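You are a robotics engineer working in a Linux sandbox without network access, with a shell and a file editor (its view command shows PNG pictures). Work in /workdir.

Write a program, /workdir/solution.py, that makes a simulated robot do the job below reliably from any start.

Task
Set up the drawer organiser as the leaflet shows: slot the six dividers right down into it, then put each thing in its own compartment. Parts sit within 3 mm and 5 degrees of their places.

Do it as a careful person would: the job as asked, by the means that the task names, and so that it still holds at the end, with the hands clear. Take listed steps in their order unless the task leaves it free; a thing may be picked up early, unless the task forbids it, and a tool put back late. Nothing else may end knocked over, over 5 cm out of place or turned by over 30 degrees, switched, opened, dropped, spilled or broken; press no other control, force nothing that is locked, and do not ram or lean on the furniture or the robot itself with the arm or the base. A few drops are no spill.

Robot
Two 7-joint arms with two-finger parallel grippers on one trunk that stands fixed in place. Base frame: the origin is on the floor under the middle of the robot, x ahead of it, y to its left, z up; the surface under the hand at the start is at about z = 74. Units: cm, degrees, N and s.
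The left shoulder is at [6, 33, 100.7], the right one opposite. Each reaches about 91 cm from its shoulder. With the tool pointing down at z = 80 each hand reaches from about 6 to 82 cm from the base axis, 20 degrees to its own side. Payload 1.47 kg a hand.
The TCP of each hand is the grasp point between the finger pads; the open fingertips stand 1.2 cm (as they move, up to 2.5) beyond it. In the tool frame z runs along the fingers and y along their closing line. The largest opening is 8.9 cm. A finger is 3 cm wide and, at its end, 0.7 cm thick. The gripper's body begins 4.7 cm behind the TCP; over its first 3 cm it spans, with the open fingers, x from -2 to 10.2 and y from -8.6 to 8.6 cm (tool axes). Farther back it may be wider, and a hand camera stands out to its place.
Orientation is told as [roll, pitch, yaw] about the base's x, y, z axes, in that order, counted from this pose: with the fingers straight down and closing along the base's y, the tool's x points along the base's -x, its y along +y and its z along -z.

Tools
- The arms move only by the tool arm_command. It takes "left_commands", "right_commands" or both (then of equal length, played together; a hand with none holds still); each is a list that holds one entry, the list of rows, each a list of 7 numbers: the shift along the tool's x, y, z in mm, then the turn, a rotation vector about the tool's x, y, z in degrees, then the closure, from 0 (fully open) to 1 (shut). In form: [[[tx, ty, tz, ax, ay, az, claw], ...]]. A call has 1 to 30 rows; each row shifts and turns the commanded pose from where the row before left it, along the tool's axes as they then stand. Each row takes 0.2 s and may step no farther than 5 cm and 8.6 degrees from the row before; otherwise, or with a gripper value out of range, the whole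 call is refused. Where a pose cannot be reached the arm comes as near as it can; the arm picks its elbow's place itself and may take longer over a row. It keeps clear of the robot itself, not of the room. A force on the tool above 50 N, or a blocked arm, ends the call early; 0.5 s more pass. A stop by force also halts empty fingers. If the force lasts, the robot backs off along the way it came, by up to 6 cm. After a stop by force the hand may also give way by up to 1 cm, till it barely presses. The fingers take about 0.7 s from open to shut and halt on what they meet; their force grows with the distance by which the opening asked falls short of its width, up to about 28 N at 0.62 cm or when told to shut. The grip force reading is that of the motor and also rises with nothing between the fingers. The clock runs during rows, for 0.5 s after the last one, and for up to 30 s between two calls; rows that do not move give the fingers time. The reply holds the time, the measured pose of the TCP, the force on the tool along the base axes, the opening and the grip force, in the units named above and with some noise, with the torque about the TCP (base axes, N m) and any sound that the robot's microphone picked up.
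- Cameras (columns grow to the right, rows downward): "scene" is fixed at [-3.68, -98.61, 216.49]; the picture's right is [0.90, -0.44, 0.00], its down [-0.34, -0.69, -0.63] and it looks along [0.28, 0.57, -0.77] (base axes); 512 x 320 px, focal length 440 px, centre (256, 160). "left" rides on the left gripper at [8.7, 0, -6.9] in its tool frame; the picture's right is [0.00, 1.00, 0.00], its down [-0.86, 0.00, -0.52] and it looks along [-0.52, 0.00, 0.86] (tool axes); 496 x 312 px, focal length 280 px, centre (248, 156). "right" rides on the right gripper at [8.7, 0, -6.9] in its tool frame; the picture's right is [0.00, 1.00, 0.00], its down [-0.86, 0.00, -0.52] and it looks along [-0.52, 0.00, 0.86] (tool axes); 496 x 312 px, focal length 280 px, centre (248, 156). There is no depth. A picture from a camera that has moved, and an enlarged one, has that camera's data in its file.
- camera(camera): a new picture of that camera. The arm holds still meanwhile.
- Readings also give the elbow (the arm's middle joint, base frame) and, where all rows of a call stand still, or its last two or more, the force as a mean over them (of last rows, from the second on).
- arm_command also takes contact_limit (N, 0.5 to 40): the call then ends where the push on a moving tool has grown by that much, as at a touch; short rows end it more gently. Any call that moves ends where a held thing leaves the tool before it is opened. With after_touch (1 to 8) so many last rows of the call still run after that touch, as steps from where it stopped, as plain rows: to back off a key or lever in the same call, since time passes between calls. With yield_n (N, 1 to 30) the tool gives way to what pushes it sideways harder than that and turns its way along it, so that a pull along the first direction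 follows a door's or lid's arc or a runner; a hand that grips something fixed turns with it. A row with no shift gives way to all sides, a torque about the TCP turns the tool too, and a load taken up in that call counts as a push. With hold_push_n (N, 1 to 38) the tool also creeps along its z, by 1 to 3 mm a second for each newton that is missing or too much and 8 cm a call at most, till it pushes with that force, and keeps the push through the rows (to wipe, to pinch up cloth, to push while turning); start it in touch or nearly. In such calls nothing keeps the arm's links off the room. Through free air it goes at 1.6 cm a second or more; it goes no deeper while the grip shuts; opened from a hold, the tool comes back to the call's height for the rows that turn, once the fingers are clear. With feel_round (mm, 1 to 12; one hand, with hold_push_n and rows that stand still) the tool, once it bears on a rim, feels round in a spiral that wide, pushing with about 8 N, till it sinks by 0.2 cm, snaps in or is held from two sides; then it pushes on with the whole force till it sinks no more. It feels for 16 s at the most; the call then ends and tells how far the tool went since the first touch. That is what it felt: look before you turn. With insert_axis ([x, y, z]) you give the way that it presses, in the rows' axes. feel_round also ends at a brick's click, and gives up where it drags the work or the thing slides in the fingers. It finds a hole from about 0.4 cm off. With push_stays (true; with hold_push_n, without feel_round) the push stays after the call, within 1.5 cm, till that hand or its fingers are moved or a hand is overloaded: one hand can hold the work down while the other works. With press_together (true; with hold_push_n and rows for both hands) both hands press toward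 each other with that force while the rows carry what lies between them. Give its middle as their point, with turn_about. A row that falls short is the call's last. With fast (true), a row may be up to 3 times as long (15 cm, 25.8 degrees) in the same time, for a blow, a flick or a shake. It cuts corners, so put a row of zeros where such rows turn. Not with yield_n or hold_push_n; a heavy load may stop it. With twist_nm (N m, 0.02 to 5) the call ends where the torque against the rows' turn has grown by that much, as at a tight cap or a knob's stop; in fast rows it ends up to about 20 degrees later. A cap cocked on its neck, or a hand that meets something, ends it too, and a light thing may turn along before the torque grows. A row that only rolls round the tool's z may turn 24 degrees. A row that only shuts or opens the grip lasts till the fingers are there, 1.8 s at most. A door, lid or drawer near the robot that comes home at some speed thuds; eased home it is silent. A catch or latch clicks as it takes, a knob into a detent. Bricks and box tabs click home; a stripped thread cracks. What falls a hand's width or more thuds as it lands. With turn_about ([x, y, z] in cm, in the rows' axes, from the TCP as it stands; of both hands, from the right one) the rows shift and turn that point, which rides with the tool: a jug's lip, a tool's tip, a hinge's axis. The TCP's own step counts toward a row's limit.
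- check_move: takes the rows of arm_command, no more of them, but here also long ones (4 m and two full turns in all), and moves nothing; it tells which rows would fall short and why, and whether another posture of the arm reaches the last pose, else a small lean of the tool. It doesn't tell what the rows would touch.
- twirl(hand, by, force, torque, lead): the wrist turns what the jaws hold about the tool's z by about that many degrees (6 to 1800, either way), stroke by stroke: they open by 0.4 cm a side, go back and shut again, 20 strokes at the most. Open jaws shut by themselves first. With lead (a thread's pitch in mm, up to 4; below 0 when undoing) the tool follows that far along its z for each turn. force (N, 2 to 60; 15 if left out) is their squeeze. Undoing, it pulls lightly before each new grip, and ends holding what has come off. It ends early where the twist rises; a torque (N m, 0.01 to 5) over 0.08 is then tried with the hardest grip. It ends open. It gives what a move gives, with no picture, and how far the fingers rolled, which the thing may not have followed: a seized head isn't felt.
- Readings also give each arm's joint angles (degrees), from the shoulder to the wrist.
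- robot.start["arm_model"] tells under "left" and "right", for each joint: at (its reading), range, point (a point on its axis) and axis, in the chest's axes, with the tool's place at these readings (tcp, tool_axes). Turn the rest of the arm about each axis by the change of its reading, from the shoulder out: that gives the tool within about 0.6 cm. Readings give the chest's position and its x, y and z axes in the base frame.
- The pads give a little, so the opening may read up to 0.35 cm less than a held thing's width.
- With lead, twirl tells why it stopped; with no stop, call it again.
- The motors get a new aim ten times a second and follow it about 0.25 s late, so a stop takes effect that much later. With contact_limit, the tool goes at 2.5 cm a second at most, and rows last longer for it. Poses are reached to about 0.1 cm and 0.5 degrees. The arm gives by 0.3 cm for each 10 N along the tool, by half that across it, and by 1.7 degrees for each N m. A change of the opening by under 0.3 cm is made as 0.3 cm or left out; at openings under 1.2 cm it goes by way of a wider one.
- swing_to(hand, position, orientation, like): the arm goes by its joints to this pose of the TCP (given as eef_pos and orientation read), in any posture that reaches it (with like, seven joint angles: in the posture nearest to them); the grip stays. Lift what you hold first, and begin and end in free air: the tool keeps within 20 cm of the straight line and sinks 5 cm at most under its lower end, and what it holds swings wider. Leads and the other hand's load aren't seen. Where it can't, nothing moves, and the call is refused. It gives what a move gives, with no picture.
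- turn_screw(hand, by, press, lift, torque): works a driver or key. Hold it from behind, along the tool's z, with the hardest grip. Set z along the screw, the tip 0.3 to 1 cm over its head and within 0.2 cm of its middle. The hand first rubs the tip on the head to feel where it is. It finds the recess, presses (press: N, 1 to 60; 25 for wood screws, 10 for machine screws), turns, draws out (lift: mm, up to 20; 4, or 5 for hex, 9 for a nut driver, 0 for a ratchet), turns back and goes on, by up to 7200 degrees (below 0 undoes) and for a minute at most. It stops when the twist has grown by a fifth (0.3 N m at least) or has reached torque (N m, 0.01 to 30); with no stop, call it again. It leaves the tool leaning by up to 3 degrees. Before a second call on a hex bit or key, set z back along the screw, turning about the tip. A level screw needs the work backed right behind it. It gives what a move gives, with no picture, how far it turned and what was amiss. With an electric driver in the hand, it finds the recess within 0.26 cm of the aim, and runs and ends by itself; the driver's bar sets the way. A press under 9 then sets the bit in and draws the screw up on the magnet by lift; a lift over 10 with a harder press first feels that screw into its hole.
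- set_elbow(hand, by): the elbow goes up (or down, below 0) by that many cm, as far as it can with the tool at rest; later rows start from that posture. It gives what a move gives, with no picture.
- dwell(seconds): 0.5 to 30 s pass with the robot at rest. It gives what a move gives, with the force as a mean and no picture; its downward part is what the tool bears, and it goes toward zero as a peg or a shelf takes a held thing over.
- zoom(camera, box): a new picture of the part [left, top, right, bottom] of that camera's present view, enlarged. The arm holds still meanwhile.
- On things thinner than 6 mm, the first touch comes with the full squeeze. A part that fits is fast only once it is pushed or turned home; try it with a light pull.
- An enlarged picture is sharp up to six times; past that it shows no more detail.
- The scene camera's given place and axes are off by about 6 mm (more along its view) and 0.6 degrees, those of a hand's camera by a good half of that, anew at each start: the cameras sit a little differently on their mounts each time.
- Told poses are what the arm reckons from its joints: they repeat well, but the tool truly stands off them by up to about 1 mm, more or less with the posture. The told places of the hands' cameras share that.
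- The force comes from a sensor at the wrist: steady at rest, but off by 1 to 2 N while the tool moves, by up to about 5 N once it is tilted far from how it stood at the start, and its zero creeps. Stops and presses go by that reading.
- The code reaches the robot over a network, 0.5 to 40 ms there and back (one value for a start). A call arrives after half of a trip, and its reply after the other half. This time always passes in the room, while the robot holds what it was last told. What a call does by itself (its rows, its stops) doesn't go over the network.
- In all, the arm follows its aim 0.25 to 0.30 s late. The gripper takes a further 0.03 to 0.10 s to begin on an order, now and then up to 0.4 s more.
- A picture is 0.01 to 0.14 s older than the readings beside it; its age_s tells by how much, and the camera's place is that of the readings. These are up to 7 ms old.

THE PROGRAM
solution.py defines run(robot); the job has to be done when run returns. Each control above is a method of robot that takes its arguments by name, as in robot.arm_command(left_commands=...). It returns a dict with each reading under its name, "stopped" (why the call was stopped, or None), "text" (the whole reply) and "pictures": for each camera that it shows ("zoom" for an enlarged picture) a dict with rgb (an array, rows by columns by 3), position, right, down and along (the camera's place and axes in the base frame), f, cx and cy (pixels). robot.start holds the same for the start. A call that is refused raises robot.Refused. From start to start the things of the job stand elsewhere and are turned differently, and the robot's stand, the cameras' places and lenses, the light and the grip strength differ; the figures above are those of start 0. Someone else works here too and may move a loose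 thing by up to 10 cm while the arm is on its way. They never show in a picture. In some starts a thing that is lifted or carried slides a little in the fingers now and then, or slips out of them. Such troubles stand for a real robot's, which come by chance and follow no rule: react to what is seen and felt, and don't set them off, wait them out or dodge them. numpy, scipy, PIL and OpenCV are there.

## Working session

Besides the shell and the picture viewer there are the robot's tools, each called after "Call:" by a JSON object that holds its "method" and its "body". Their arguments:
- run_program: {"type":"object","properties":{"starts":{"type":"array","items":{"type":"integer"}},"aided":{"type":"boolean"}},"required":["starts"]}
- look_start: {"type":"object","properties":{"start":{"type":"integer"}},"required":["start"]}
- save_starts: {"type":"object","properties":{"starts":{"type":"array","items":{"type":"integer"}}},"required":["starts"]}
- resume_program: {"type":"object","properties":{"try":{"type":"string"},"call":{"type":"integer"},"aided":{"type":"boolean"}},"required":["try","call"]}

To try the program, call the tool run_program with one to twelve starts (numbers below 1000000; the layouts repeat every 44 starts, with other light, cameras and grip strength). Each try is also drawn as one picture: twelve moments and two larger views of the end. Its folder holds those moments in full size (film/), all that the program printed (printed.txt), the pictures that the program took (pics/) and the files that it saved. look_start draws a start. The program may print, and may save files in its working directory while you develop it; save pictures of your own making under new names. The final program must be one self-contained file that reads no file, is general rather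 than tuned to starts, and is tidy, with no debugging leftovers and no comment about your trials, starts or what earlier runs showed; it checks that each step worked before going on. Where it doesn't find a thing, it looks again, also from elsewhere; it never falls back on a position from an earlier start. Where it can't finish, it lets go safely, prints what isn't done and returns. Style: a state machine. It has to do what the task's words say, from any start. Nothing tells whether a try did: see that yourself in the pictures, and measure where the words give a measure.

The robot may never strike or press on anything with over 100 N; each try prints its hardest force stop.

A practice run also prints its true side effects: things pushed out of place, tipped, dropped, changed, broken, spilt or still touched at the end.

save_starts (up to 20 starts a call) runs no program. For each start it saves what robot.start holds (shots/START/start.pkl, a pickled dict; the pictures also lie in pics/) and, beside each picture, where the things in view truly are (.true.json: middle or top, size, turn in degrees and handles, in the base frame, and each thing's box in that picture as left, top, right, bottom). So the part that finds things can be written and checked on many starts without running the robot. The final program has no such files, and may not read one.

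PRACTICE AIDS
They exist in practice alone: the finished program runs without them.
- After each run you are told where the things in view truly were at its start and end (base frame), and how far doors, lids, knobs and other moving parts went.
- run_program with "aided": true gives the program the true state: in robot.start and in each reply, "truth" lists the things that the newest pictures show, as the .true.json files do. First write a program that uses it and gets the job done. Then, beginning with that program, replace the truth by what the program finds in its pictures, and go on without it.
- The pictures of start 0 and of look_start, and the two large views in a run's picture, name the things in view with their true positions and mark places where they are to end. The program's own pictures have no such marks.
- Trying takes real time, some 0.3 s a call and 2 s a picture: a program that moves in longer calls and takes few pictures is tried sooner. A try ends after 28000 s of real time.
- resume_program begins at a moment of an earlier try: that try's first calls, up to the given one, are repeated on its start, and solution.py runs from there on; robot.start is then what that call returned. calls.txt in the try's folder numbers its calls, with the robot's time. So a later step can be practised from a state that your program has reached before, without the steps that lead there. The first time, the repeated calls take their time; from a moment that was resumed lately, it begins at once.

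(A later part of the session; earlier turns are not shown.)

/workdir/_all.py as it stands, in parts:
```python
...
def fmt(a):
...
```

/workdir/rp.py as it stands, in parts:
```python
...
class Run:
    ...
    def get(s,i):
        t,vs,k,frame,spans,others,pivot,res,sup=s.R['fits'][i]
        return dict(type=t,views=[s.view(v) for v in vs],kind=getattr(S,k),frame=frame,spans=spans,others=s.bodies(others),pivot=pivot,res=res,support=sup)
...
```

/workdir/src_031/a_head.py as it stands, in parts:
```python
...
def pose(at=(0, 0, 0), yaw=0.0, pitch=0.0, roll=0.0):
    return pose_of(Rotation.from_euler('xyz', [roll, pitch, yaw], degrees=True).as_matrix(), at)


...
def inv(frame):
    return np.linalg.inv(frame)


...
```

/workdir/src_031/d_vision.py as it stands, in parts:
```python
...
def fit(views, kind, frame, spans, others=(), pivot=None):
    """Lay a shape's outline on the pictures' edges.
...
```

```bash
cd /workdir && OMP_NUM_THREADS=1 python score.py 032; grep -n "TROUBLE" runs/032_start236/log.txt | cut -c1-200; awk '/== CHOOSE cross divider/{c++} c>=0' runs/032_start236/log.txt | sed -n 60,200p | cut -c1-250
```

```text
032_start143 wall 942 mean 0.3 max 1.4 nudges 1 blocked 1 troubles 1 []
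032_start145 wall 1034 mean 1.0 max 2.3 nudges 1 blocked 0 troubles 1 ['correction fluid bottle 2.3mm 0deg z-0.0 t0', 'staple box 1.9mm 0deg z0.0 t0']
032_start154 wall 899 mean 29.7 max 462.0 nudges 1 blocked 0 troubles 0 ['washi tape roll 462.0mm 0deg z-0.1 t0', 'paste pot 2.0mm 0deg z-0.0 t0', 'address stamp 0.2mm -2deg z0.0 t0', 'paper clip tub 1.8mm 0deg z0.0 t0']
032_start160 wall 1011 mean 0.7 max 1.6 nudges 2 blocked 0 troubles 0 []
032_start185 wall 1036 mean 0.7 max 1.3 nudges 1 blocked 1 troubles 0 ['block rubber 0.8mm -2deg z0.0 t0']
032_start190 wall 972 mean 0.5 max 1.3 nudges 0 blocked 1 troubles 0 []
032_start198 wall 949 mean 0.5 max 1.3 nudges 0 blocked 0 troubles 1 []
032_start199 wall 1144 mean 0.5 max 1.8 nudges 1 blocked 0 troubles 2 ['paste pot 1.8mm 0deg z-0.0 t0']
032_start223 wall 956 mean 0.8 max 2.5 nudges 1 blocked 0 troubles 1 ['correction fluid bottle 2.5mm 0deg z-0.0 t0', 'hole punch 1.8mm 0deg z0.0 t0']
032_start225 wall 1015 mean 0.7 max 1.2 nudges 2 blocked 0 troubles 1 []
032_start236 wall 651 mean 230.4 max 519.5 nudges 0 blocked 4 troubles 7 ['cross divider 64.0mm -0deg z0.0 t0', 'short divider 288.0mm 2deg z0.1 t0', 'block rubber 337.4mm -35deg z-0.1 t0', 'paste pot 212.2mm 0deg z-0.1 t0', 'battery carton 341.8mm -11deg z-0.1 t0', 'address stamp 519.5mm -75deg z-0.1 t0', 'correction fluid bottle 223.9mm 0deg z-0.1 t0', 'staple box 314.7mm 4deg z-0.1 t0', 'paper clip tub 455.2mm 0deg z-0.1 t0', 'memo cube 453.8mm -32deg z-0.1 t0', 'hole punch 244.8mm -89deg z-0.1 t0']
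032_start250 wall 1013 mean 0.5 max 1.0 nudges 2 blocked 1 troubles 0 ['address stamp 1.0mm -3deg z0.0 t0']
165:c158 f126 TROUBLE the organiser is not where it was
276:c266 f181 TROUBLE the cross divider is not where it was
303:c289 f189 TROUBLE the cross divider is not where it was
330:c312 f197 TROUBLE the cross divider is not where it was
353:c331 f203 TROUBLE the cross divider is not where it was
376:c350 f209 TROUBLE the cross divider is not where it was
403:c373 f217 TROUBLE the cross divider is not where it was
c55 f84    settled 4 [-0.03 -0.02 -0.04 0.08 -0.02 0.20]
c56 f84    down 2.70 [0.02 0.01 2.67 0.02 0.02 -0.20] F [-0.10 -0.20 0.00] M [0.02 0.03 0.03] tip -0.02
c57 f84    down 2.20 [0.01 -0.00 2.18 -0.08 0.02 -0.20] F [0.00 0.10 0.10] M [-0.02 0.01 -0.01] tip 0.02
c58 f84    down 1.60 [-0.00 0.01 1.59 -0.08 0.02 -0.20] F [-0.20 -0.10 0.00] M [0.01 -0.01 0.01] tip -0.01
c59 f84    down 1.00 [-0.00 0.01 1.01 -0.08 0.02 -0.20] F [0.00 0.20 0.10] M [-0.03 0.02 0.01] tip 0.03
c60 f84    down 0.35 [-0.01 0.02 0.39 0.02 0.02 -0.20] F [0.10 0.00 0.10] M [-0.01 0.04 0.01] tip 0.01
c61 f84    press [47.17 7.84 78.00 89.40 0.50 -0.20] F [0.10 -0.30 0.10]
c62 f84    press [47.21 7.84 77.91 89.40 0.40 -0.20] F [-0.30 0.20 3.00]
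c64 f84 == CHECK long divider 138.60 wall 146
c65 f85    side box <-0.12 -0.06 0.00|0.0 0.0 0.29> 0.83
c65 f87 seated <0.00 0.00 0.17|0.0 0.4 0.00> [0.27 0.07] [0.75 0.67] 363 TRUE-[0.01 0.06 0.00] yaw -0 tilt 0
c65 f87 == CHOOSE long divider 138.60 wall 146
c65 f87 == FIND long divider 138.60 wall 146
c65 f87 == DECIDE long divider 138.60 wall 146
c65 f87 plan left  0.23 w 0.40 2.20 hold <0.00 0.00 3.45|0.0 0.0 180.00> pick [47.19 7.72 78.12 89.38 -0.40 0.00] place [47.19 7.74 77.95 89.38 0.00 0.00]
c65 f87 == PICK long divider 138.60 wall 146
c67 f88 above long divider high fit(<47.21 7.75 74.67|0.0 0.4 -90.55> s0.16 n314) [0.02 0.01 0.00] TRUE-[-0.01 0.06 -0.17] yaw -0 tilt 0
c69 f89 above long divider low fit(<47.21 7.82 74.67|0.0 0.4 -90.64> s0.70 n337) [-0.00 0.07 0.00] TRUE-[-0.01 -0.01 -0.17] yaw -0 tilt 0
c70 f89    settled 0 [-0.04 0.03 -0.03 -0.24 -0.00 0.10]
c71 f89 gripped 0.40 0.40 26.00 [0.40 0.10 0.10]
c72 f89 == SLOT long divider 150.10 wall 155
c73 f89 left at [47.20 7.78 85.58 89.60 -0.30 -0.10] err [0.01 0.04 0.03 0.22 -0.30 -0.10] [-7 14 40 122 -13 46 -49] elbow [17 31 128]
c75 f90    track <-0.00 0.06 0.00|0.0 0.0 0.04> 0.86 79
c76 f91    side box <-0.08 -0.05 0.00|0.0 0.0 0.36> 0.79
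c76 f94 watch <-0.04 0.00 3.48|180.0 -0.0 -0.00> -> <0.05 0.00 3.62|180.0 0.5 -0.00> [0.63 0.63] 301 both <-0.00 0.00 3.61|180.0 0.5 -0.00> 0.80 TRUE-[0.04 -0.07 -0.08] yaw -0 tilt 1
c77 f94    settled 0 [-0.01 -0.03 0.00 0.12 -0.07 0.20]
c78 f94    down 2.70 [0.06 0.08 2.71 -0.02 0.07 -0.20] F [-0.10 -0.20 0.10] M [0.02 0.02 0.01] tip -0.02
c79 f94    down 2.20 [0.04 0.05 2.28 -0.12 0.07 -0.20] F [-0.20 0.00 0.30] M [-0.01 0.00 0.01] tip 0.01
c80 f94    down 1.60 [0.04 0.03 1.51 -0.12 0.07 -0.20] F [-0.30 -0.10 0.20] M [0.01 -0.03 -0.01] tip -0.01
c81 f94    down 1.00 [0.03 0.05 1.07 -0.12 0.07 -0.20] F [-0.30 0.00 0.00] M [0.00 -0.03 0.00] tip -0.00
c82 f94    down 0.35 [0.04 0.09 0.36 -0.12 0.07 -0.20] F [-0.20 -0.40 0.10] M [0.05 -0.01 0.00] tip -0.05
c83 f94    press [47.30 7.78 78.24 89.30 -0.40 -0.20] F [-0.40 -0.10 0.10]
c84 f94    press [47.30 7.76 78.16 89.40 -0.40 -0.20] F [-1.00 0.60 3.10]
c86 f94 == CHECK long divider 171.80 wall 179
c87 f95    side box <-0.10 -0.03 0.00|0.0 0.0 0.26> 0.77
c87 f97 seated <-0.00 -0.00 0.14|-0.0 0.3 -0.00> [0.21 0.06] [0.75 0.69] 363 TRUE-[0.04 -0.05 0.00] yaw 1 tilt 0
c87 f97 == CHOOSE long divider 171.80 wall 179
c87 f97 == FIND long divider 171.80 wall 179
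c89 f97 left swung [-0.02 0.05 0.04 -0.10 0.06 0.30] [-30 1 7 118 7 63 63]
c90 f97 left at [49.23 48.92 87.76 269.90 -7.00 -0.20] err [-0.02 -0.08 -0.00 -0.10 -0.14 -0.20] [-29 6 7 124 7 52 62] elbow [13 36 129]
c91 f98 along fit(<49.33 44.31 74.60|0.0 0.0 1.44> s0.62 n539) TRUE-[-0.13 0.09 0.00] yaw -0 tilt 0
c91 f98 == DECIDE long divider 179.40 wall 184
c91 f98 plan left  0.26 w 0.40 2.20 hold <0.00 0.00 3.45|0.0 0.0 180.00> pick [49.33 44.31 78.05 181.44 0.00 0.00] place [42.06 7.80 77.95 89.42 0.00 0.00]
c91 f98 == PICK long divider 179.40 wall 184
c93 f98 left at [49.33 44.29 85.94 181.40 -0.10 -0.10] err [-0.00 -0.02 -0.06 -0.04 -0.10 -0.10] [-27 4 13 130 -1 44 -11] elbow [13 35 129]
c94 f99 above long divider high fit(<49.22 44.38 74.60|0.0 0.0 1.38> s0.83 n327) [-0.11 0.08 0.00] TRUE-[-0.02 0.02 0.00] yaw -0 tilt 0
c96 f100 above long divider low fit(<49.23 44.41 74.60|0.0 0.0 1.32> s0.66 n338) [0.00 0.02 0.00] TRUE-[-0.03 -0.01 0.00] yaw -0 tilt 0
c97 f100    settled 0 [-0.02 -0.02 0.04 -0.18 0.10 0.10]
c98 f100 gripped 0.40 0.40 25.40 [0.30 -0.30 -0.10]
c99 f100 == SLOT long divider 194.30 wall 194
c100 f100 left at [41.98 7.83 85.30 89.50 0.00 -0.10] err [-0.08 0.03 -0.25 0.08 0.00 -0.10] [0 4 35 132 -4 43 -52] elbow [12 30 129]
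c102 f101    track <0.00 -0.05 0.00|0.0 0.0 0.05> 0.76 81
c103 f102    side box <-0.09 0.02 0.00|0.0 0.0 0.26> 0.80
c103 f105 watch <-0.04 0.00 3.41|180.0 -0.1 -0.00> -> <-0.13 0.00 3.62|180.0 0.1 -0.00> [0.63 0.62] 262 both <-0.18 0.00 3.57|180.0 -0.2 -0.00> 0.42 TRUE-[-0.04 -0.19 0.08] yaw -0 tilt 1
c109 f105    settled 4 [-0.03 0.03 0.08 -0.04 -0.12 -0.20]
c110 f105    down 2.70 [0.02 -0.04 2.83 0.04 0.62 0.10] F [0.20 -1.00 1.60] M [-0.30 0.00 0.01] tip 0.30
c110 f105 BLOCKED 0.30 0.00 0
c112 f106    track <0.00 0.01 0.00|0.0 0.0 -0.06> 0.76 81
c113 f107    side box <-0.09 0.01 0.00|0.0 0.0 0.33> 0.83
c113 f110 watch <-0.18 0.00 3.57|180.0 -0.2 -0.00> -> <-0.13 0.00 3.59|180.0 0.0 -0.00> [0.62 0.62] 270 both <-0.18 0.00 3.54|180.0 -0.2 -0.00> 0.38 TRUE-[-0.05 -0.23 0.07] yaw 1 tilt 0
c115 f110    settled 1 [0.00 0.01 -0.04 -0.09 0.22 0.30]
c116 f110    down 2.70 [0.04 -0.05 2.74 0.09 0.38 -0.30] F [0.20 2.00 2.60] M [-0.34 0.02 0.00] tip 0.34
c116 f110 BLOCKED 0.34 -0.10 0
c118 f111    track <0.00 -0.01 0.00|0.0 0.0 0.07> 0.76 82
c119 f112    side box <-0.03 0.02 0.00|0.0 0.0 0.33> 0.76
c119 f115 watch <-0.18 0.00 3.54|180.0 -0.2 -0.00> -> <-0.19 -0.00 3.59|180.0 0.2 -0.00> [0.59 0.59] 263 both <-0.18 -0.00 3.56|180.0 0.0 -0.00> 0.45 TRUE-[-0.04 -0.20 0.05] yaw 1 tilt 0
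c120 f115    settled 0 [0.01 -0.01 -0.00 -0.03 -0.01 0.20]
c121 f115    down 2.70 [-0.03 -0.04 2.75 0.03 0.01 -0.30] F [0.70 -0.10 0.10] M [0.01 -0.01 -0.01] tip -0.01
c122 f115    down 2.20 [0.01 -0.00 2.17 0.03 0.01 -0.30] F [0.40 0.00 0.00] M [0.01 0.00 -0.02] tip -0.01
c123 f115    down 1.60 [0.03 -0.02 1.53 0.03 0.01 -0.20] F [0.30 0.10 0.10] M [0.00 0.04 0.00] tip 0.00
c124 f115    down 1.00 [0.00 -0.04 1.02 0.03 0.01 -0.20] F [0.30 0.30 0.10] M [-0.03 -0.01 -0.02] tip 0.03
c125 f115    down 0.35 [0.02 0.01 0.37 0.03 0.01 -0.30] F [0.20 0.10 0.20] M [-0.01 0.03 -0.01] tip 0.01
c126 f115    press [42.01 7.80 78.24 89.50 0.00 -0.30] F [0.30 0.00 0.30]
c127 f115    press [42.01 7.83 78.00 89.50 0.00 -0.30] F [0.30 0.40 0.30]
c128 f115    press [42.03 7.80 77.94 89.50 0.00 -0.30] F [-0.70 0.70 2.90]
c130 f115 == CHECK long divider 241.70 wall 246
c131 f116    side box <-0.05 -0.00 0.00|0.0 0.0 0.33> 0.79
c131 f118 seated <0.00 0.00 0.12|0.0 0.4 -0.00> [0.21 0.04] [0.76 0.61] 365 TRUE-[0.10 0.00 0.00] yaw 1 tilt 0
c131 f118 == CHOOSE long divider 241.70 wall 247
c131 f118 == FIND cross divider 241.70 wall 247
c131 f118 == DECIDE cross divider 241.70 wall 247
c131 f118 plan left  0.32 w 0.40 2.20 hold <0.00 0.00 3.45|0.0 0.0 180.00> pick [49.37 38.04 78.05 181.27 0.00 0.00] place [44.67 15.77 77.95 179.47 0.00 0.00]
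c131 f118 == PICK cross divider 241.70 wall 247
c132 f118 right at [41.11 -12.20 95.69 -279.90 -23.80 0.10] err [0.03 -0.02 -0.08 0.10 0.06 0.10] [1 -20 19 142 36 50 98] elbow [0 -31 129]
c135 f118 left swung [0.01 0.05 -0.00 0.03 -0.30 0.00] [-10 -4 3 125 0 59 -5]
c136 f118 left at [49.39 37.96 86.04 181.30 0.40 0.10] err [0.02 -0.08 0.04 0.03 0.40 0.10] [-10 2 3 133 0 43 -5] elbow [12 33 129]
c137 f119 above cross divider high fit(<49.42 38.02 74.60|0.0 0.0 1.34> s0.75 n250) [0.05 -0.02 0.00] TRUE-[-0.02 -0.02 0.00] yaw -0 tilt 0
c139 f120 above cross divider low fit(<49.42 38.03 74.60|0.0 0.0 1.20> s0.70 n252) [0.00 0.02 0.00] TRUE-[-0.02 -0.03 0.00] yaw -0 tilt 0
c140 f120    settled 0 [0.02 0.01 0.03 -0.10 -0.40 -0.10]
c141 f120 gripped 0.40 0.40 26.20 [0.30 -0.10 0.20]
c142 f120 == SLOT cross divider 261.20 wall 261
c143 f120 left at [44.57 15.78 85.54 179.40 0.00 0.10] err [-0.10 0.01 -0.01 -0.07 0.00 0.10] [6 0 18 136 0 42 23] elbow [11 30 129]
c145 f121    track <0.01 -0.09 0.00|0.0 0.0 -0.03> 0.98 83
c146 f122    side box <-0.06 0.08 0.00|0.0 0.0 0.24> 0.74
c146 f125 watch <-0.00 0.00 3.42|180.0 -0.4 -0.00> -> <-0.20 0.00 3.34|180.0 -1.0 -0.00> [0.68 0.68] 266 both <-0.20 -0.00 3.33|180.0 -0.9 -0.00> 0.70 TRUE-[0.12 -0.08 -0.05] yaw -0 tilt 1
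c148 f125    settled 1 [-0.01 0.02 0.02 0.14 -0.16 0.20]
c149 f125    down 2.70 [0.02 -0.00 2.77 -0.04 0.16 -0.20] F [0.00 0.00 -0.20] M [-0.02 -0.01 0.01] tip 0.01
c150 f125    down 2.20 [0.01 -0.01 2.22 -0.04 0.16 -0.20] F [0.10 0.10 -0.20] M [-0.01 0.01 0.01] tip -0.01
c151 f125    down 1.60 [0.01 -0.01 1.59 -0.14 0.16 -0.20] F [0.30 0.30 -0.10] M [-0.05 0.03 0.01] tip -0.03
c152 f125    down 1.00 [0.06 0.01 0.96 -0.04 0.16 -0.20] F [0.10 0.00 -0.30] M [0.00 0.01 0.01] tip -0.01
c153 f125    down 0.35 [0.03 0.01 0.32 -0.04 0.16 -0.20] F [0.00 0.00 -0.20] M [-0.01 -0.01 0.01] tip 0.01
c154 f125    press [44.80 15.75 78.01 179.40 0.90 -0.20] F [0.60 0.00 1.30]
c155 f125    press [44.79 15.75 77.93 179.70 0.80 0.00] F [0.20 0.50 4.40]
c157 f125 == CHECK cross divider 287.50 wall 291
c158 f126    side box <-0.29 0.11 0.00|0.0 0.0 0.15> 0.18
c158 f126 TROUBLE the organiser is not where it was
c158 f126 == RECOVER cross divider 287.50 wall 292
c159 f126 right swung [-0.00 0.00 0.02 -0.20 0.10 0.10] [-24 -37 -1 137 -1 79 -115]
c161 f126 left at [40.74 7.85 92.15 180.00 20.00 0.40] err [-0.01 0.09 0.04 0.00 -0.14 0.40] [11 -15 28 145 -9 33 47] elbow [2 31 130]
c162 f127    track <0.00 0.09 0.00|0.0 0.0 -0.10> 0.98 116
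c162 f127    box <44.60 7.76 74.00|0.0 0.0 -90.66> 
c162 f127 == CHOOSE cross divider 296.70 wall 298
c162 f127 == FIND cross divider 296.70 wall 298
c163 f127 left at [37.08 14.96 93.22 6.20 -10.20 0.10] err [-0.04 -0.03 -0.01 0.27 -0.34 0.10] [38 -24 -5 149 -11 48 -132] elbow [0 38 129]
c165 f127 left at [42.83 8.44 93.28 75.90 -9.80 0.20] err [0.07 -0.04 0.05 -0.03 0.06 0.20] [32 0 5 122 -10 62 -61] elbow [10 29 130]
c167 f127 left at [50.76 11.54 93.26 145.50 -9.70 -0.10] err [-0.04 -0.02 0.03 -0.43 0.16 -0.10] [27 14 -1 103 -1 71 -7] elbow [17 27 127]
c169 f127 left at [50.68 20.19 93.21 216.30 -10.00 -0.10] err [0.02 0.02 -0.02 0.37 -0.14 -0.10] [22 6 -9 114 9 66 44] elbow [14 30 129]
c171 f127 left at [42.52 23.02 93.20 285.80 -9.80 0.10] err [-0.01 0.04 -0.03 -0.13 0.06 0.10] [20 -18 -8 143 7 50 113] elbow [2 35 130]
c172 f139    located [[0.83 0.33 0 [48.74 15.75 75.99]] [0.73 0.31 37 [45.64 14.91 76.25]] [0.66 0.25 23 [45.00 16.29 76.17]]]
c172 f140 fallen cross divider fit(<48.74 15.75 74.59|0.0 0.0 -0.63> s0.33 n1291) tilt 0.00 TRUE-[-3.94 -0.05 -0.09] yaw 1 tilt 0
c174 f140 left at [48.52 39.71 97.62 90.10 25.50 0.00] err [-0.08 0.04 -0.03 0.10 0.36 0.00] [69 -24 -81 119 0 68 -100] elbow [6 45 127]
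c176 f140 left swung [0.00 0.04 0.02 -0.10 -0.10 -0.20] [5 -1 -26 118 24 73 -119]
c177 f140 left swung [0.02 0.03 -0.05 -0.10 0.06 0.00] [-25 -25 17 139 15 43 -17]
c178 f141 search cross divider 0.52 fit(<49.43 34.88 74.60|0.0 0.0 1.46> s0.75 n500) TRUE-[0.07 -0.08 0.00] yaw -0 tilt 0 
c178 f142 search cross divider 0.54 fit(<49.52 31.59 74.60|0.0 0.0 0.98> s0.64 n504) TRUE-[-0.02 0.01 0.00] yaw 0 tilt 0 [moved 3.21]
c178 f143 search cross divider 0.29 fit(<46.63 28.38 74.60|0.0 0.0 1.61> s0.43 n503) TRUE-[2.87 3.22 0.00] yaw -1 tilt 0 [moved 4.31]
c178 f144 search short divider 0.61 fit(<49.60 28.47 74.60|0.0 0.0 1.57> s0.51 n365) TRUE-[0.00 -0.07 0.00] yaw -1 tilt 0 [moved 0.07]
c178 f144 == DECIDE cross divider 337.30 wall 332
c178 f144 plan left  0.26 w 0.40 2.20 hold <0.00 0.00 3.45|0.0 0.0 180.00> pick [49.43 34.88 78.05 181.46 0.00 0.00] place [44.70 15.76 77.95 179.34 0.00 0.00]
c178 f144 == PICK cross divider 337.30 wall 332
c179 f144 right swung [0.02 -0.01 -0.02 0.20 -0.24 -0.10] [11 -19 10 142 32 48 100]
c181 f144 left at [49.45 34.85 86.03 181.40 0.20 0.10] err [0.02 -0.03 0.03 -0.06 0.20 0.10] [-27 2 25 133 -1 43 0] elbow [12 33 129]
c182 f145 above cross divider high fit(<49.44 34.77 74.60|0.0 0.0 1.29> s0.74 n253) [0.01 -0.11 0.00] TRUE-[0.06 0.03 0.00] yaw -0 tilt 0
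c184 f146 above cross divider low fit(<49.38 34.81 74.60|0.0 0.0 1.35> s0.72 n249) [-0.05 0.04 0.00] TRUE-[0.12 -0.01 0.00] yaw -0 tilt 0
c185 f146    settled 0 [-0.03 -0.04 -0.10 -0.05 0.20 0.10]
c186 f146 gripped 0.40 0.40 25.60 [0.10 0.10 -0.10]
c187 f146 == SLOT cross divider 357.90 wall 346
c188 f146 left at [44.67 15.83 85.51 179.40 0.30 0.20] err [-0.02 0.07 -0.04 0.06 0.30 0.20] [-11 1 36 136 0 42 24] elbow [11 31 129]
c190 f147    track <0.00 -0.10 0.00|0.0 0.0 -0.02> 0.97 84
c191 f148    side box <-0.02 0.12 0.00|0.0 0.0 0.30> 0.75
c191 f151 watch <-0.01 0.00 3.55|180.0 0.2 -0.00> -> <-0.11 0.00 3.46|180.0 -0.4 -0.00> [0.72 0.72] 266 both <-0.11 0.00 3.46|180.0 -0.4 -0.00> 0.72 TRUE-[0.13 -0.01 -0.06] yaw -0 tilt 0
```

```bash
cd /workdir && grep -n -B8 -A25 "TROUBLE" runs/032_start198/log.txt | cut -c1-250; grep -h "side box" runs/032*/log.txt runs/031*/log.txt runs/025*/log.txt | awk '{print $NF}' | sort -n | awk '{a[NR]=$1} END{print NR; for(i=1;i<=40;i++) printf "%s ", a[i]; print ""}'
```

```text
209-c212 f136    down 1.60 [-0.04 0.03 1.64 -0.13 -0.11 -0.30] F [0.20 0.60 0.00] M [-0.11 0.01 0.00] tip -0.02
210-c213 f136    down 1.00 [-0.04 0.01 0.92 -0.13 -0.21 -0.30] F [0.10 0.10 0.40] M [-0.03 -0.01 0.01] tip 0.01
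211-c214 f136    down 0.35 [-0.01 0.00 0.40 -0.03 -0.21 -0.30] F [0.20 0.30 -0.10] M [-0.05 0.03 0.00] tip -0.03
212-c215 f136    press [60.42 -9.18 78.07 182.80 -0.20 -0.30] F [0.40 0.40 -0.10]
213-c216 f136    press [60.44 -9.17 77.93 182.90 -0.30 -0.20] F [0.70 0.20 1.80]
214-c217 f136    press [60.44 -9.17 77.93 182.80 -0.30 -0.30] F [-0.30 0.90 3.80]
215-c219 f136 == CHECK short divider 386.70 wall 364
216-c220 f137    side box <-0.08 0.16 0.00|0.0 0.0 0.03> 0.40
217:c220 f137 TROUBLE the organiser is not where it was
218-c220 f137 == RECOVER short divider 386.70 wall 364
219-c221 f137 right swung [0.00 -0.01 0.01 -0.20 0.20 0.00] [-23 -37 -2 137 -1 79 -115]
220-c223 f137 left at [51.28 -1.50 92.03 180.00 20.30 0.10] err [-0.10 -0.04 -0.08 0.00 0.16 0.10] [31 12 10 115 -24 39 57] elbow [15 26 128]
221-c224 f138    track <0.04 0.02 0.00|0.0 0.0 -0.02> 0.97 115
222-c224 f138    box <55.16 -1.50 74.00|0.0 0.0 -87.10> 
223-c224 f138 == CHOOSE short divider 395.50 wall 370
224-c224 f138 == FIND short divider 395.50 wall 370
225-c226 f138 left swung [0.01 -0.00 -0.01 -0.10 0.20 -0.30] [-24 -37 -1 137 0 79 -115]
226-c227 f138 right swung [-0.01 0.08 0.01 0.05 0.06 0.00] [21 9 -6 110 11 56 114]
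227-c228 f138 right at [56.56 -16.53 93.24 -285.70 -9.80 0.00] err [-0.02 -0.02 0.02 0.05 0.06 0.00] [21 10 -6 112 12 53 113] elbow [15 -29 128]
228-c230 f138 right at [64.76 -13.72 93.25 -216.00 -9.90 -0.20] err [0.05 -0.05 0.03 -0.25 -0.04 -0.20] [13 36 2 70 6 79 50] elbow [27 -27 121]
229-c232 f138 right at [61.75 -7.15 94.42 -145.50 2.00 0.20] err [-0.06 -0.03 0.00 0.25 -0.14 0.20] [14 28 13 83 -6 66 -5] elbow [23 -27 123]
230-c234 f138 right at [56.80 -2.01 93.25 -75.80 -9.60 0.10] err [0.03 0.01 0.03 -0.05 0.26 0.10] [17 30 23 83 -21 73 -59] elbow [23 -25 123]
231-c236 f138 right at [51.17 -8.53 93.19 -5.70 -9.70 -0.20] err [0.02 0.01 -0.03 0.05 0.16 -0.20] [-2 6 33 118 -12 48 -135] elbow [13 -30 129]
232-c237 f150    located [[1.99 0.68 0 [58.54 -9.26 76.05]] [1.52 0.57 28 [58.51 -8.67 76.26]] [1.38 0.55 38 [58.57 -10.03 76.40]]]
233-c237 f151 fallen short divider fit(<58.54 -9.26 74.65|-0.0 0.0 2.82> s0.69 n857) tilt 0.00 TRUE-[0.06 0.06 -0.15] yaw 0 tilt 0
234-c237 f151 == DECIDE short divider 420.60 wall 411
235-c237 f151 plan left  0.53 w 0.40 2.20 hold <1.90 0.00 3.45|0.0 0.0 180.00> pick [60.44 -9.16 78.10 182.82 -0.00 0.00] place [60.54 -9.24 77.95 182.90 0.00 0.00]
236-c237 f151 == PICK short divider 420.60 wall 411
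237-c239 f151 right at [51.57 -21.52 95.71 -279.80 -24.00 -0.00] err [-0.07 -0.06 -0.06 0.20 -0.14 -0.00] [0 -3 5 125 29 54 88] elbow [9 -32 130]
238-c241 f151 left swung [0.03 0.01 0.02 0.18 0.00 -0.20] [37 48 0 48 0 83 41]
239-c242 f151 left at [60.40 -9.19 86.01 182.50 0.00 0.30] err [-0.04 -0.03 0.01 -0.32 0.00 0.30] [37 51 1 57 0 70 40] elbow [26 17 114]
240-c243 f152 above short divider high fit(<58.68 -9.26 74.65|-0.0 0.0 2.73> s0.66 n219) [0.13 -0.01 0.00] TRUE-[-0.08 0.06 -0.15] yaw 0 tilt 0
241-c245 f153 above short divider low fit(<58.76 -9.25 74.65|-0.0 0.0 2.70> s0.64 n222) [0.08 0.02 0.00] TRUE-[-0.16 0.05 -0.15] yaw 0 tilt 0
242-c246 f153    settled 0 [0.04 0.03 -0.05 0.20 0.10 -0.30]
457
0.18 0.40 0.43 0.43 0.44 0.47 0.49 0.52 0.54 0.54 0.55 0.55 0.55 0.57 0.58 0.58 0.59 0.59 0.59 0.61 0.62 0.62 0.63 0.63 0.64 0.64 0.64 0.65 0.65 0.66 0.66 0.67 0.67 0.67 0.67 0.68 0.68 0.68 0.69 0.69 
```

```bash
cd /workdir && OMP_NUM_THREADS=1 python rp.py 032_start236 122 126 140 032_start198 137; sed -n 200,420p runs/032_start236/log.txt | grep -v "down \|settled\|swung\| at \[" | cut -c1-230 | head -120
```

```text
c191 f151 watch <-0.01 0.00 3.55|180.0 0.2 -0.00> -> <-0.11 0.00 3.46|180.0 -0.4 -0.00> [0.72 0.72] 266 both <-0.11 0.00 3.46|180.0 -0.4 -0.00> 0.72 TRUE-[0.13 -0.01 -0.06] yaw -0 tilt 0
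c194 f151 BLOCKED -0.43 0.00 0
c196 f152    track <0.02 0.02 0.00|0.0 0.0 -0.02> 0.97 83
c197 f153    side box <-0.06 0.12 0.00|0.0 0.0 0.26> 0.78
c197 f156 watch <-0.11 0.00 3.46|180.0 -0.4 -0.00> -> <-0.12 -0.00 3.47|180.0 -0.6 -0.00> [0.69 0.69] 267 both <-0.12 -0.00 3.46|180.0 -0.5 -0.00> 0.71 TRUE-[0.19 0.06 -0.06] yaw 0 tilt 1
c204 f156 BLOCKED -0.26 0.10 0
c206 f157    track <-0.04 0.00 0.00|0.0 0.0 -0.09> 0.98 83
c207 f158    side box <-0.03 0.14 0.00|0.0 0.0 0.30> 0.76
c207 f161 watch <-0.12 -0.00 3.46|180.0 -0.5 -0.00> -> <-0.12 -0.00 3.47|180.0 -0.5 -0.00> [0.70 0.70] 266 both <-0.12 -0.00 3.46|180.0 -0.4 -0.00> 0.72 TRUE-[0.21 -0.00 -0.09] yaw 0 tilt 1
c210 f161 left STOPPED stopped in row 7 (left hand): the force on the tool changed by as much as was asked; the commanded pose now lies on the row's line, as far along as the tool got [44.96 15.68 80.99 179.30 0.80 -0.30] F [0.30 
c211 f161 left STOPPED stopped in row 4 (left hand): the force on the tool changed by as much as was asked; the commanded pose now lies on the row's line, as far along as the tool got [45.04 15.65 81.01 179.30 0.80 -0.30] F [-0.20
c212 f161 left STOPPED stopped in row 4 (left hand): the force on the tool changed by as much as was asked; the commanded pose now lies on the row's line, as far along as the tool got [45.03 15.67 81.01 179.30 0.80 -0.30] F [0.10 
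c213 f161 left STOPPED stopped in row 4 (left hand): the force on the tool changed by as much as was asked; the commanded pose now lies on the row's line, as far along as the tool got [45.07 15.64 81.01 179.30 0.80 -0.30] F [-0.30
c214 f161 left STOPPED stopped in row 4 (left hand): the force on the tool changed by as much as was asked; the commanded pose now lies on the row's line, as far along as the tool got [45.02 15.68 81.01 179.30 0.80 -0.30] F [0.20 
c215 f161    press [45.06 15.66 81.01 179.30 0.90 -0.30] F [-1.50 0.30 5.20]
c217 f161 == CHECK cross divider 399.00 wall 391
c218 f162    side box <-0.02 0.14 0.00|0.0 0.0 0.33> 0.79
c218 f164 seated <0.00 0.00 0.09|0.0 -0.2 0.00> [0.05 0.13] [0.61 0.61] 192 TRUE-[0.27 -0.07 0.00] yaw -0 tilt 0
c218 f164 == CHOOSE cross divider 399.00 wall 392
c218 f164 == FIND cross divider 399.00 wall 392
c218 f164 == DECIDE cross divider 399.00 wall 392
c218 f164 plan left  0.49 w 0.40 1.20 hold <0.00 0.00 3.45|0.0 0.0 180.00> pick [49.52 31.59 78.05 180.98 0.00 0.00] place [44.56 10.97 77.95 179.22 0.00 0.00]
c218 f164 == PICK cross divider 399.00 wall 392
c221 f165 above cross divider high fit(<49.54 31.63 74.60|0.0 0.0 1.17> s0.74 n248) [0.02 0.04 0.00] TRUE-[-0.04 -0.03 0.00] yaw -0 tilt 0
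c223 f166 above cross divider low fit(<49.57 31.60 74.60|0.0 0.0 1.32> s0.71 n248) [0.03 -0.03 0.00] TRUE-[-0.07 -0.00 0.00] yaw -0 tilt 0
c225 f166 gripped 0.40 0.40 25.80 [0.10 -0.10 0.00]
c226 f166 == SLOT cross divider 412.60 wall 402
c229 f167    track <-0.04 0.01 0.00|0.0 0.0 0.05> 0.91 74
c230 f168    side box <0.02 0.14 0.00|0.0 0.0 0.21> 0.79
c230 f171 watch <-0.03 0.00 3.51|180.0 -0.1 -0.00> -> <-0.21 0.00 3.40|180.0 -0.2 -0.00> [0.63 0.46] 282 both <-0.21 0.00 3.39|180.0 -0.1 -0.00> 0.63 TRUE-[0.19 -0.04 -0.15] yaw -0 tilt 0
c242 f171    press [44.76 10.95 78.08 179.20 -0.10 0.00] F [0.20 0.00 0.20]
c243 f171    press [44.81 10.95 77.99 179.20 0.10 0.00] F [0.10 -0.20 2.50]
c244 f171    press [44.82 10.94 77.98 179.20 0.00 -0.10] F [-2.20 1.10 8.30]
c246 f171 == CHECK cross divider 445.60 wall 437
c247 f172    side box <-0.01 0.11 0.00|0.0 0.0 0.26> 0.76
c247 f174 seated <-0.00 0.00 0.13|0.0 0.0 0.00> [0.14 0.12] [0.66 0.66] 224 TRUE-[0.13 -0.11 0.00] yaw -0 tilt 0
c247 f174 == CHOOSE cross divider 445.60 wall 437
c247 f174 == FIND cross divider 445.60 wall 437
c254 f175 search cross divider 0.28 fit(<46.65 28.31 74.60|0.0 0.0 1.54> s0.41 n504) TRUE-[-1.85 -12.61 -0.10] yaw -3 tilt 0 
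c254 f176 search short divider 0.62 fit(<49.60 28.39 74.60|0.0 0.0 1.55> s0.59 n365) TRUE-[0.00 0.01 0.00] yaw -1 tilt 0 [moved 0.08]
c258 f177 search cross divider 0.31 fit(<46.65 28.29 74.60|0.0 0.0 1.50> s0.44 n439) TRUE-[-1.85 -12.59 -0.10] yaw -2 tilt 0 
c258 f178 search short divider 0.74 fit(<49.61 28.37 74.60|0.0 0.0 1.46> s0.64 n319) TRUE-[-0.01 0.03 0.00] yaw -0 tilt 0 [moved 0.03]
c262 f179 search cross divider 0.32 fit(<46.63 28.21 74.60|0.0 0.0 2.49> s0.55 n548) TRUE-[-1.83 -12.51 -0.10] yaw -3 tilt 0 
c262 f180 search short divider 0.23 fit(<41.62 45.64 74.60|0.0 0.0 4.18> s0.22 n327) TRUE-[7.98 -17.24 0.00] yaw -3 tilt 0 [moved 19.03]
c262 f180 == DECIDE cross divider 479.40 wall 461
c262 f180 plan left  0.15 w 0.40 2.20 hold <0.00 0.00 3.45|0.0 0.0 180.00> pick [46.63 28.21 78.05 182.49 0.00 0.00] place [44.49 4.61 77.95 179.27 0.00 0.00]
c262 f180 == PICK cross divider 479.40 wall 461
c266 f181 above cross divider high fit(<46.56 28.28 74.60|0.0 0.0 1.45> s0.11 n254) [-0.07 0.07 0.00] TRUE-[-1.76 -12.58 -0.10] yaw -2 tilt 0
c266 f181 TROUBLE the cross divider is not where it was
c266 f181 == RECOVER cross divider 490.40 wall 468
c272 f182    track <0.01 0.10 0.00|0.0 0.0 0.02> 0.95 116
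c272 f182    box <44.62 7.80 74.00|0.0 0.0 -90.71> 
c272 f182 == CHOOSE cross divider 502.70 wall 475
c272 f182 == FIND cross divider 502.70 wall 475
c277 f183 search cross divider 0.29 fit(<46.57 28.32 74.60|0.0 0.0 1.57> s0.39 n503) TRUE-[-1.77 -12.62 -0.10] yaw -3 tilt 0 
c277 f184 search short divider 0.63 fit(<49.62 28.40 74.60|0.0 0.0 1.57> s0.57 n366) TRUE-[-0.02 -0.00 0.00] yaw -1 tilt 0 
c281 f185 search cross divider 0.31 fit(<46.71 28.34 74.60|0.0 0.0 1.50> s0.42 n438) TRUE-[-1.91 -12.64 -0.10] yaw -3 tilt 0 
c281 f186 search short divider 0.71 fit(<49.64 28.42 74.60|0.0 0.0 1.49> s0.69 n317) TRUE-[-0.04 -0.02 0.00] yaw -0 tilt 0 [moved 0.02]
c285 f187 search cross divider 0.31 fit(<46.66 28.21 74.60|0.0 0.0 2.46> s0.56 n549) TRUE-[-1.86 -12.51 -0.10] yaw -3 tilt 0 
c285 f188 search short divider 0.19 fit(<50.16 26.49 74.60|0.0 0.0 -1.92> s0.25 n403) TRUE-[-0.56 1.91 0.00] yaw 3 tilt 0 [moved 2.00]
c285 f188 == DECIDE cross divider 529.80 wall 498
c285 f188 plan left  0.15 w 0.40 2.20 hold <0.00 0.00 3.45|0.0 0.0 180.00> pick [46.66 28.21 78.05 182.46 0.00 0.00] place [44.58 4.60 77.95 179.29 0.00 0.00]
c285 f188 == PICK cross divider 529.80 wall 498
c289 f189 above cross divider high fit(<46.66 28.30 74.60|0.0 0.0 1.50> s0.03 n249) [-0.01 0.09 0.00] TRUE-[-1.86 -12.60 -0.10] yaw -2 tilt 0
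c289 f189 TROUBLE the cross divider is not where it was
c289 f189 == RECOVER cross divider 541.30 wall 505
c295 f190    track <0.01 0.00 0.00|0.0 0.0 0.10> 0.97 129
c295 f190    box <44.63 7.79 74.00|0.0 0.0 -90.61> 
c295 f190 == CHOOSE cross divider 553.00 wall 512
c295 f190 == FIND cross divider 553.00 wall 512
c300 f191 search cross divider 0.28 fit(<46.55 28.32 74.60|0.0 0.0 1.52> s0.37 n503) TRUE-[-1.75 -12.62 -0.10] yaw -3 tilt 0 
c300 f192 search short divider 0.61 fit(<49.60 28.40 74.60|0.0 0.0 1.56> s0.54 n365) TRUE-[-0.00 0.00 0.00] yaw -1 tilt 0 
c304 f193 search cross divider 0.30 fit(<46.73 28.32 74.60|0.0 0.0 1.46> s0.45 n439) TRUE-[-1.93 -12.62 -0.10] yaw -2 tilt 0 
c304 f194 search short divider 0.67 fit(<49.65 28.40 74.60|0.0 0.0 1.43> s0.54 n319) TRUE-[-0.05 0.00 0.00] yaw -0 tilt 0 [moved 0.05]
c308 f195 search cross divider 0.32 fit(<46.58 28.20 74.60|0.0 0.0 2.48> s0.48 n548) TRUE-[-1.78 -12.50 -0.10] yaw -3 tilt 0 
c308 f196 search short divider 0.18 fit(<56.23 46.05 74.60|0.0 0.0 -0.47> s0.28 n345) TRUE-[-6.63 -17.65 0.00] yaw 1 tilt 0 [moved 18.84]
c308 f196 == DECIDE cross divider 580.30 wall 535
c308 f196 plan left  0.15 w 0.40 2.20 hold <0.00 0.00 3.45|0.0 0.0 180.00> pick [46.58 28.20 78.05 182.48 0.00 0.00] place [44.59 4.59 77.95 179.39 0.00 0.00]
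c308 f196 == PICK cross divider 580.30 wall 535
c312 f197 above cross divider high fit(<46.57 28.30 74.60|0.0 0.0 1.54> s0.03 n248) [-0.01 0.10 0.00] TRUE-[-1.77 -12.60 -0.10] yaw -3 tilt 0
c312 f197 TROUBLE the cross divider is not where it was
c312 f197 == RECOVER cross divider 591.70 wall 542
c318 f198    track <0.00 -0.01 0.00|0.0 0.0 0.02> 0.97 130
c318 f198    box <44.62 7.78 74.00|0.0 0.0 -90.59> 
c318 f198 == CHOOSE cross divider 603.30 wall 550
c318 f198 == FIND cross divider 603.30 wall 550
c323 f199 search cross divider 0.29 fit(<46.55 28.36 74.60|0.0 0.0 1.54> s0.40 n503) TRUE-[-1.75 -12.66 -0.10] yaw -3 tilt 0 
c323 f200 search short divider 0.60 fit(<49.61 28.44 74.60|0.0 0.0 1.54> s0.58 n367) TRUE-[-0.01 -0.04 0.00] yaw -1 tilt 0 
c327 f201 search cross divider 0.31 fit(<46.67 28.32 74.60|0.0 0.0 1.50> s0.45 n438) TRUE-[-1.87 -12.62 -0.10] yaw -3 tilt 0 
c327 f202 search short divider 0.27 fit(<50.97 24.54 74.60|0.0 0.0 -0.13> s0.24 n328) TRUE-[-1.37 3.86 0.00] yaw 1 tilt 0 [moved 4.13]
c327 f202 == DECIDE cross divider 622.10 wall 569
c327 f202 plan left  0.15 w 0.40 2.20 hold <0.00 0.00 3.45|0.0 0.0 180.00> pick [46.67 28.32 78.05 181.50 0.00 0.00] place [44.58 4.58 77.95 179.41 0.00 0.00]
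c327 f202 == PICK cross divider 622.10 wall 569
c331 f203 above cross divider high fit(<46.65 28.34 74.60|0.0 0.0 1.34> s0.01 n252) [-0.02 0.01 0.00] TRUE-[-1.85 -12.64 -0.10] yaw -2 tilt 0
c331 f203 TROUBLE the cross divider is not where it was
c331 f203 == RECOVER cross divider 633.60 wall 576
c337 f204    track <-0.02 0.02 0.00|0.0 0.0 0.04> 0.97 132
c337 f204    box <44.63 7.80 74.00|0.0 0.0 -90.55> 
c337 f204 == CHOOSE cross divider 645.50 wall 583
c337 f204 == FIND cross divider 645.50 wall 583
c342 f205 search cross divider 0.28 fit(<46.69 28.34 74.60|0.0 0.0 1.45> s0.39 n503) TRUE-[-1.89 -12.64 -0.10] yaw -2 tilt 0 
c342 f206 search short divider 0.59 fit(<49.62 28.42 74.60|0.0 0.0 1.48> s0.59 n366) TRUE-[-0.02 -0.02 0.00] yaw -0 tilt 0 
c346 f207 search cross divider 0.32 fit(<46.71 28.36 74.60|0.0 0.0 1.47> s0.45 n438) TRUE-[-1.91 -12.66 -0.10] yaw -2 tilt 0 
c346 f208 search short divider 0.30 fit(<64.85 26.30 74.60|0.0 0.0 3.83> s0.23 n343) TRUE-[-15.25 2.10 0.00] yaw -3 tilt 0 [moved 15.38]
c346 f208 == DECIDE cross divider 663.70 wall 599
c346 f208 plan left  0.15 w 0.40 2.20 hold <0.00 0.00 3.45|0.0 0.0 180.00> pick [46.71 28.36 78.05 181.47 0.00 0.00] place [44.60 4.60 77.95 179.45 0.00 0.00]
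c346 f208 == PICK cross divider 663.70 wall 599
c350 f209 above cross divider high fit(<46.67 28.33 74.60|0.0 0.0 1.39> s0.13 n254) [-0.05 -0.03 0.00] TRUE-[-1.87 -12.63 -0.10] yaw -2 tilt 0
c350 f209 TROUBLE the cross divider is not where it was
c350 f209 == RECOVER cross divider 675.10 wall 605
c356 f210    track <0.02 0.01 0.00|0.0 0.0 -0.06> 0.97 128
c356 f210    box <44.64 7.78 74.00|0.0 0.0 -90.61> 
c356 f210 == CHOOSE cross divider 687.00 wall 613
c356 f210 == FIND cross divider 687.00 wall 613
c361 f211 search cross divider 0.29 fit(<46.55 28.32 74.60|0.0 0.0 1.47> s0.40 n503) TRUE-[-1.75 -12.62 -0.10] yaw -2 tilt 0 
c361 f212 search short divider 0.59 fit(<49.62 28.40 74.60|0.0 0.0 1.48> s0.59 n366) TRUE-[-0.02 -0.00 0.00] yaw -0 tilt 0 
c365 f213 search cross divider 0.33 fit(<52.61 28.48 74.60|0.0 0.0 1.41> s0.41 n449) TRUE-[-7.81 -12.78 -0.10] yaw -2 tilt 0 
c365 f214 search short divider 0.70 fit(<49.55 28.40 74.60|0.0 0.0 1.36> s0.63 n318) TRUE-[0.05 -0.00 0.00] yaw -0 tilt 0 [moved 0.07]
c369 f215 search cross divider 0.31 fit(<46.58 28.21 74.60|0.0 0.0 2.45> s0.45 n548) TRUE-[-1.78 -12.51 -0.10] yaw -3 tilt 0 
c369 f216 search short divider 0.19 fit(<55.71 46.07 74.60|0.0 0.0 -0.43> s0.29 n345) TRUE-[-6.11 -17.67 0.00] yaw 1 tilt 0 [moved 18.71]
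```

View /workdir/pics/v.png

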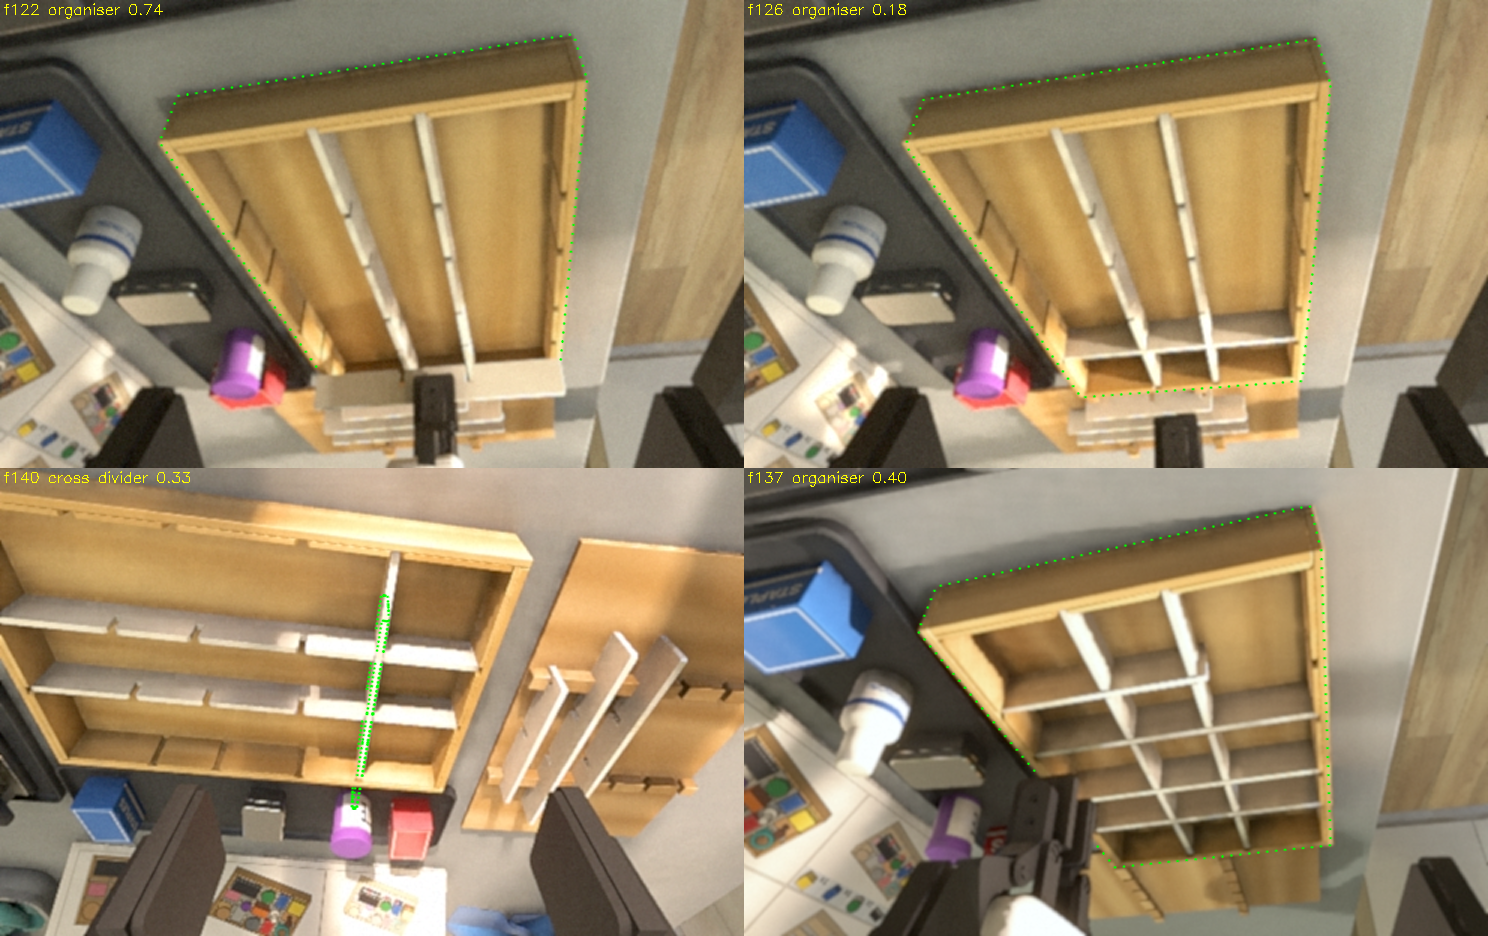

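```bash
cd /workdir && cat lib.py && cat > t44.py <<'EOF'
from rp import *
import re
for run,i in (('032_start236',126),('032_start198',137)):
    r=Run(run); g=r.get(i)
    for reach in (0.15,0.25,0.4,0.6,0.8,1.0):
        f=fit(g['views'],g['kind'],g['frame'],(reach,reach,0,0,0,2.5*reach),g['others'])
        print(run,reach,fmt(inv(g['frame'])@f.frame),round(f.support,2),f.points)
    f=fit(g['views'],g['kind'],g['res'],(.3,.3,0,0,0,.8),g['others']); print(' again',fmt(inv(g['frame'])@f.frame),round(f.support,2))
r=Run('032_start236'); g=r.get(140)
goal=pose((44.70,15.76,74.5),179.34)
for spans in ((.25,.25,.25,10,1,1),(0,.25,.3,0,1,0),(.3,.3,.3,0,1,1)):
    f=fit(g['views'],g['kind'],goal,spans,g['others'],goal@pose(g['kind'].middle)); print(spans,fmt(f))
    for u in (4.8,11.2):
        e=pose((0,-u,0))@goal
        f=fit(g['views'],g['kind'],e,spans,g['others'],e@pose(g['kind'].middle)); print('   empty',fmt(f))
EOF
OMP_NUM_THREADS=1 python t44.py
```

```text
import glob,pickle,numpy as np,cv2,time,sys
src=''.join(open(f).read() for f in sorted(glob.glob('/workdir/src/*.py')))
open('/workdir/_all.py','w').write(src+open('/workdir/dev_tail.py').read())
import _all as S
from _all import *
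from ov import tile
np.set_printoptions(precision=2,suppress=True,linewidth=190)
def draw(view,bodies,scale=2,col=(0,255,0),im=None,others=None,gamma=1):
    if im is None: im=cv2.resize((view.rgb**gamma*255).astype(np.uint8),None,fx=scale,fy=scale,interpolation=cv2.INTER_CUBIC)
    for solids,frame in bodies:
        P,N=outline(view,solids,frame,view.covers if others is None else others)
        for u in view.project(put(frame,P)):
            cv2.circle(im,tuple(np.round(((u+.5)*scale-.5)*16).astype(int).tolist()),10,col,-1,cv2.LINE_AA,4)
    return im
def crop(im,view,P,r,scale=2):
    u=np.round(view.project(np.array(P,float))*scale).astype(int); im=np.pad(im,((r*3,r*3),(r*3,r*3),(0,0))); u=np.clip(u,-r,[im.shape[1]-5*r,im.shape[0]-5*r])+3*r
    return im[u[1]-r:u[1]+r,u[0]-r:u[0]+r]
def V(r,err=np.zeros(6)): return View(r,r['tcp'],r['width'],err)
def truth_of(R): return {t['name']:t for r in R for t in r['truth']}
def tframe(t): return pose((*t['centre'][:2],t['foot_top_z'][0]),t['yaw']+(90 if t['size'][1]>t['size'][0] else 0))
032_start236 0.15 <-0.08 0.12 0.00|0.0 0.0 0.13> 0.76 148
032_start236 0.25 <-0.09 0.12 0.00|0.0 0.0 0.14> 0.75 148
032_start236 0.4 <-0.09 0.12 0.00|0.0 0.0 0.14> 0.75 148
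032_start236 0.6 <-0.09 0.12 0.00|0.0 0.0 0.14> 0.75 148
032_start236 0.8 <-0.29 0.11 0.00|0.0 0.0 0.15> 0.18 147
032_start236 1.0 <-0.09 0.12 0.00|0.0 0.0 0.14> 0.76 148
 again <-0.10 0.14 0.00|0.0 0.0 0.24> 0.72
032_start198 0.15 <-0.08 -0.01 0.00|0.0 0.0 0.07> 0.61 135
032_start198 0.25 <-0.08 0.16 0.00|0.0 0.0 0.03> 0.4 134
032_start198 0.4 <-0.08 0.16 0.00|0.0 0.0 0.03> 0.4 134
032_start198 0.6 <-0.08 0.16 0.00|0.0 0.0 0.03> 0.4 134
032_start198 0.8 <-0.08 0.16 0.00|0.0 0.0 0.03> 0.4 134
032_start198 1.0 <-0.08 0.16 0.00|0.0 0.0 0.03> 0.4 134
 again <-0.08 0.16 0.00|0.0 0.0 0.03> 0.4
(0.25, 0.25, 0.25, 10, 1, 1) fit(<44.69 15.78 74.61|0.1 -0.3 179.41> s0.86 n1055)
   empty fit(<44.71 10.98 74.51|9.6 0.3 179.17> s0.12 n1000)
   empty fit(<44.84 4.67 74.28|0.2 0.1 179.28> s0.13 n968)
(0, 0.25, 0.3, 0, 1, 0) fit(<44.69 15.79 74.61|0.0 -0.2 179.34> s0.86 n1043)
   empty fit(<44.69 11.09 74.21|0.0 -0.6 179.34> s0.12 n980)
   empty fit(<44.70 4.69 74.25|0.0 0.0 179.34> s0.12 n945)
(0.3, 0.3, 0.3, 0, 1, 1) fit(<44.69 15.79 74.61|-0.0 -0.3 179.41> s0.86 n1054)
   empty fit(<44.71 11.23 74.22|-0.0 0.3 179.30> s0.00 n978)
   empty fit(<44.83 4.68 74.22|-0.0 0.3 179.32> s0.13 n967)
```

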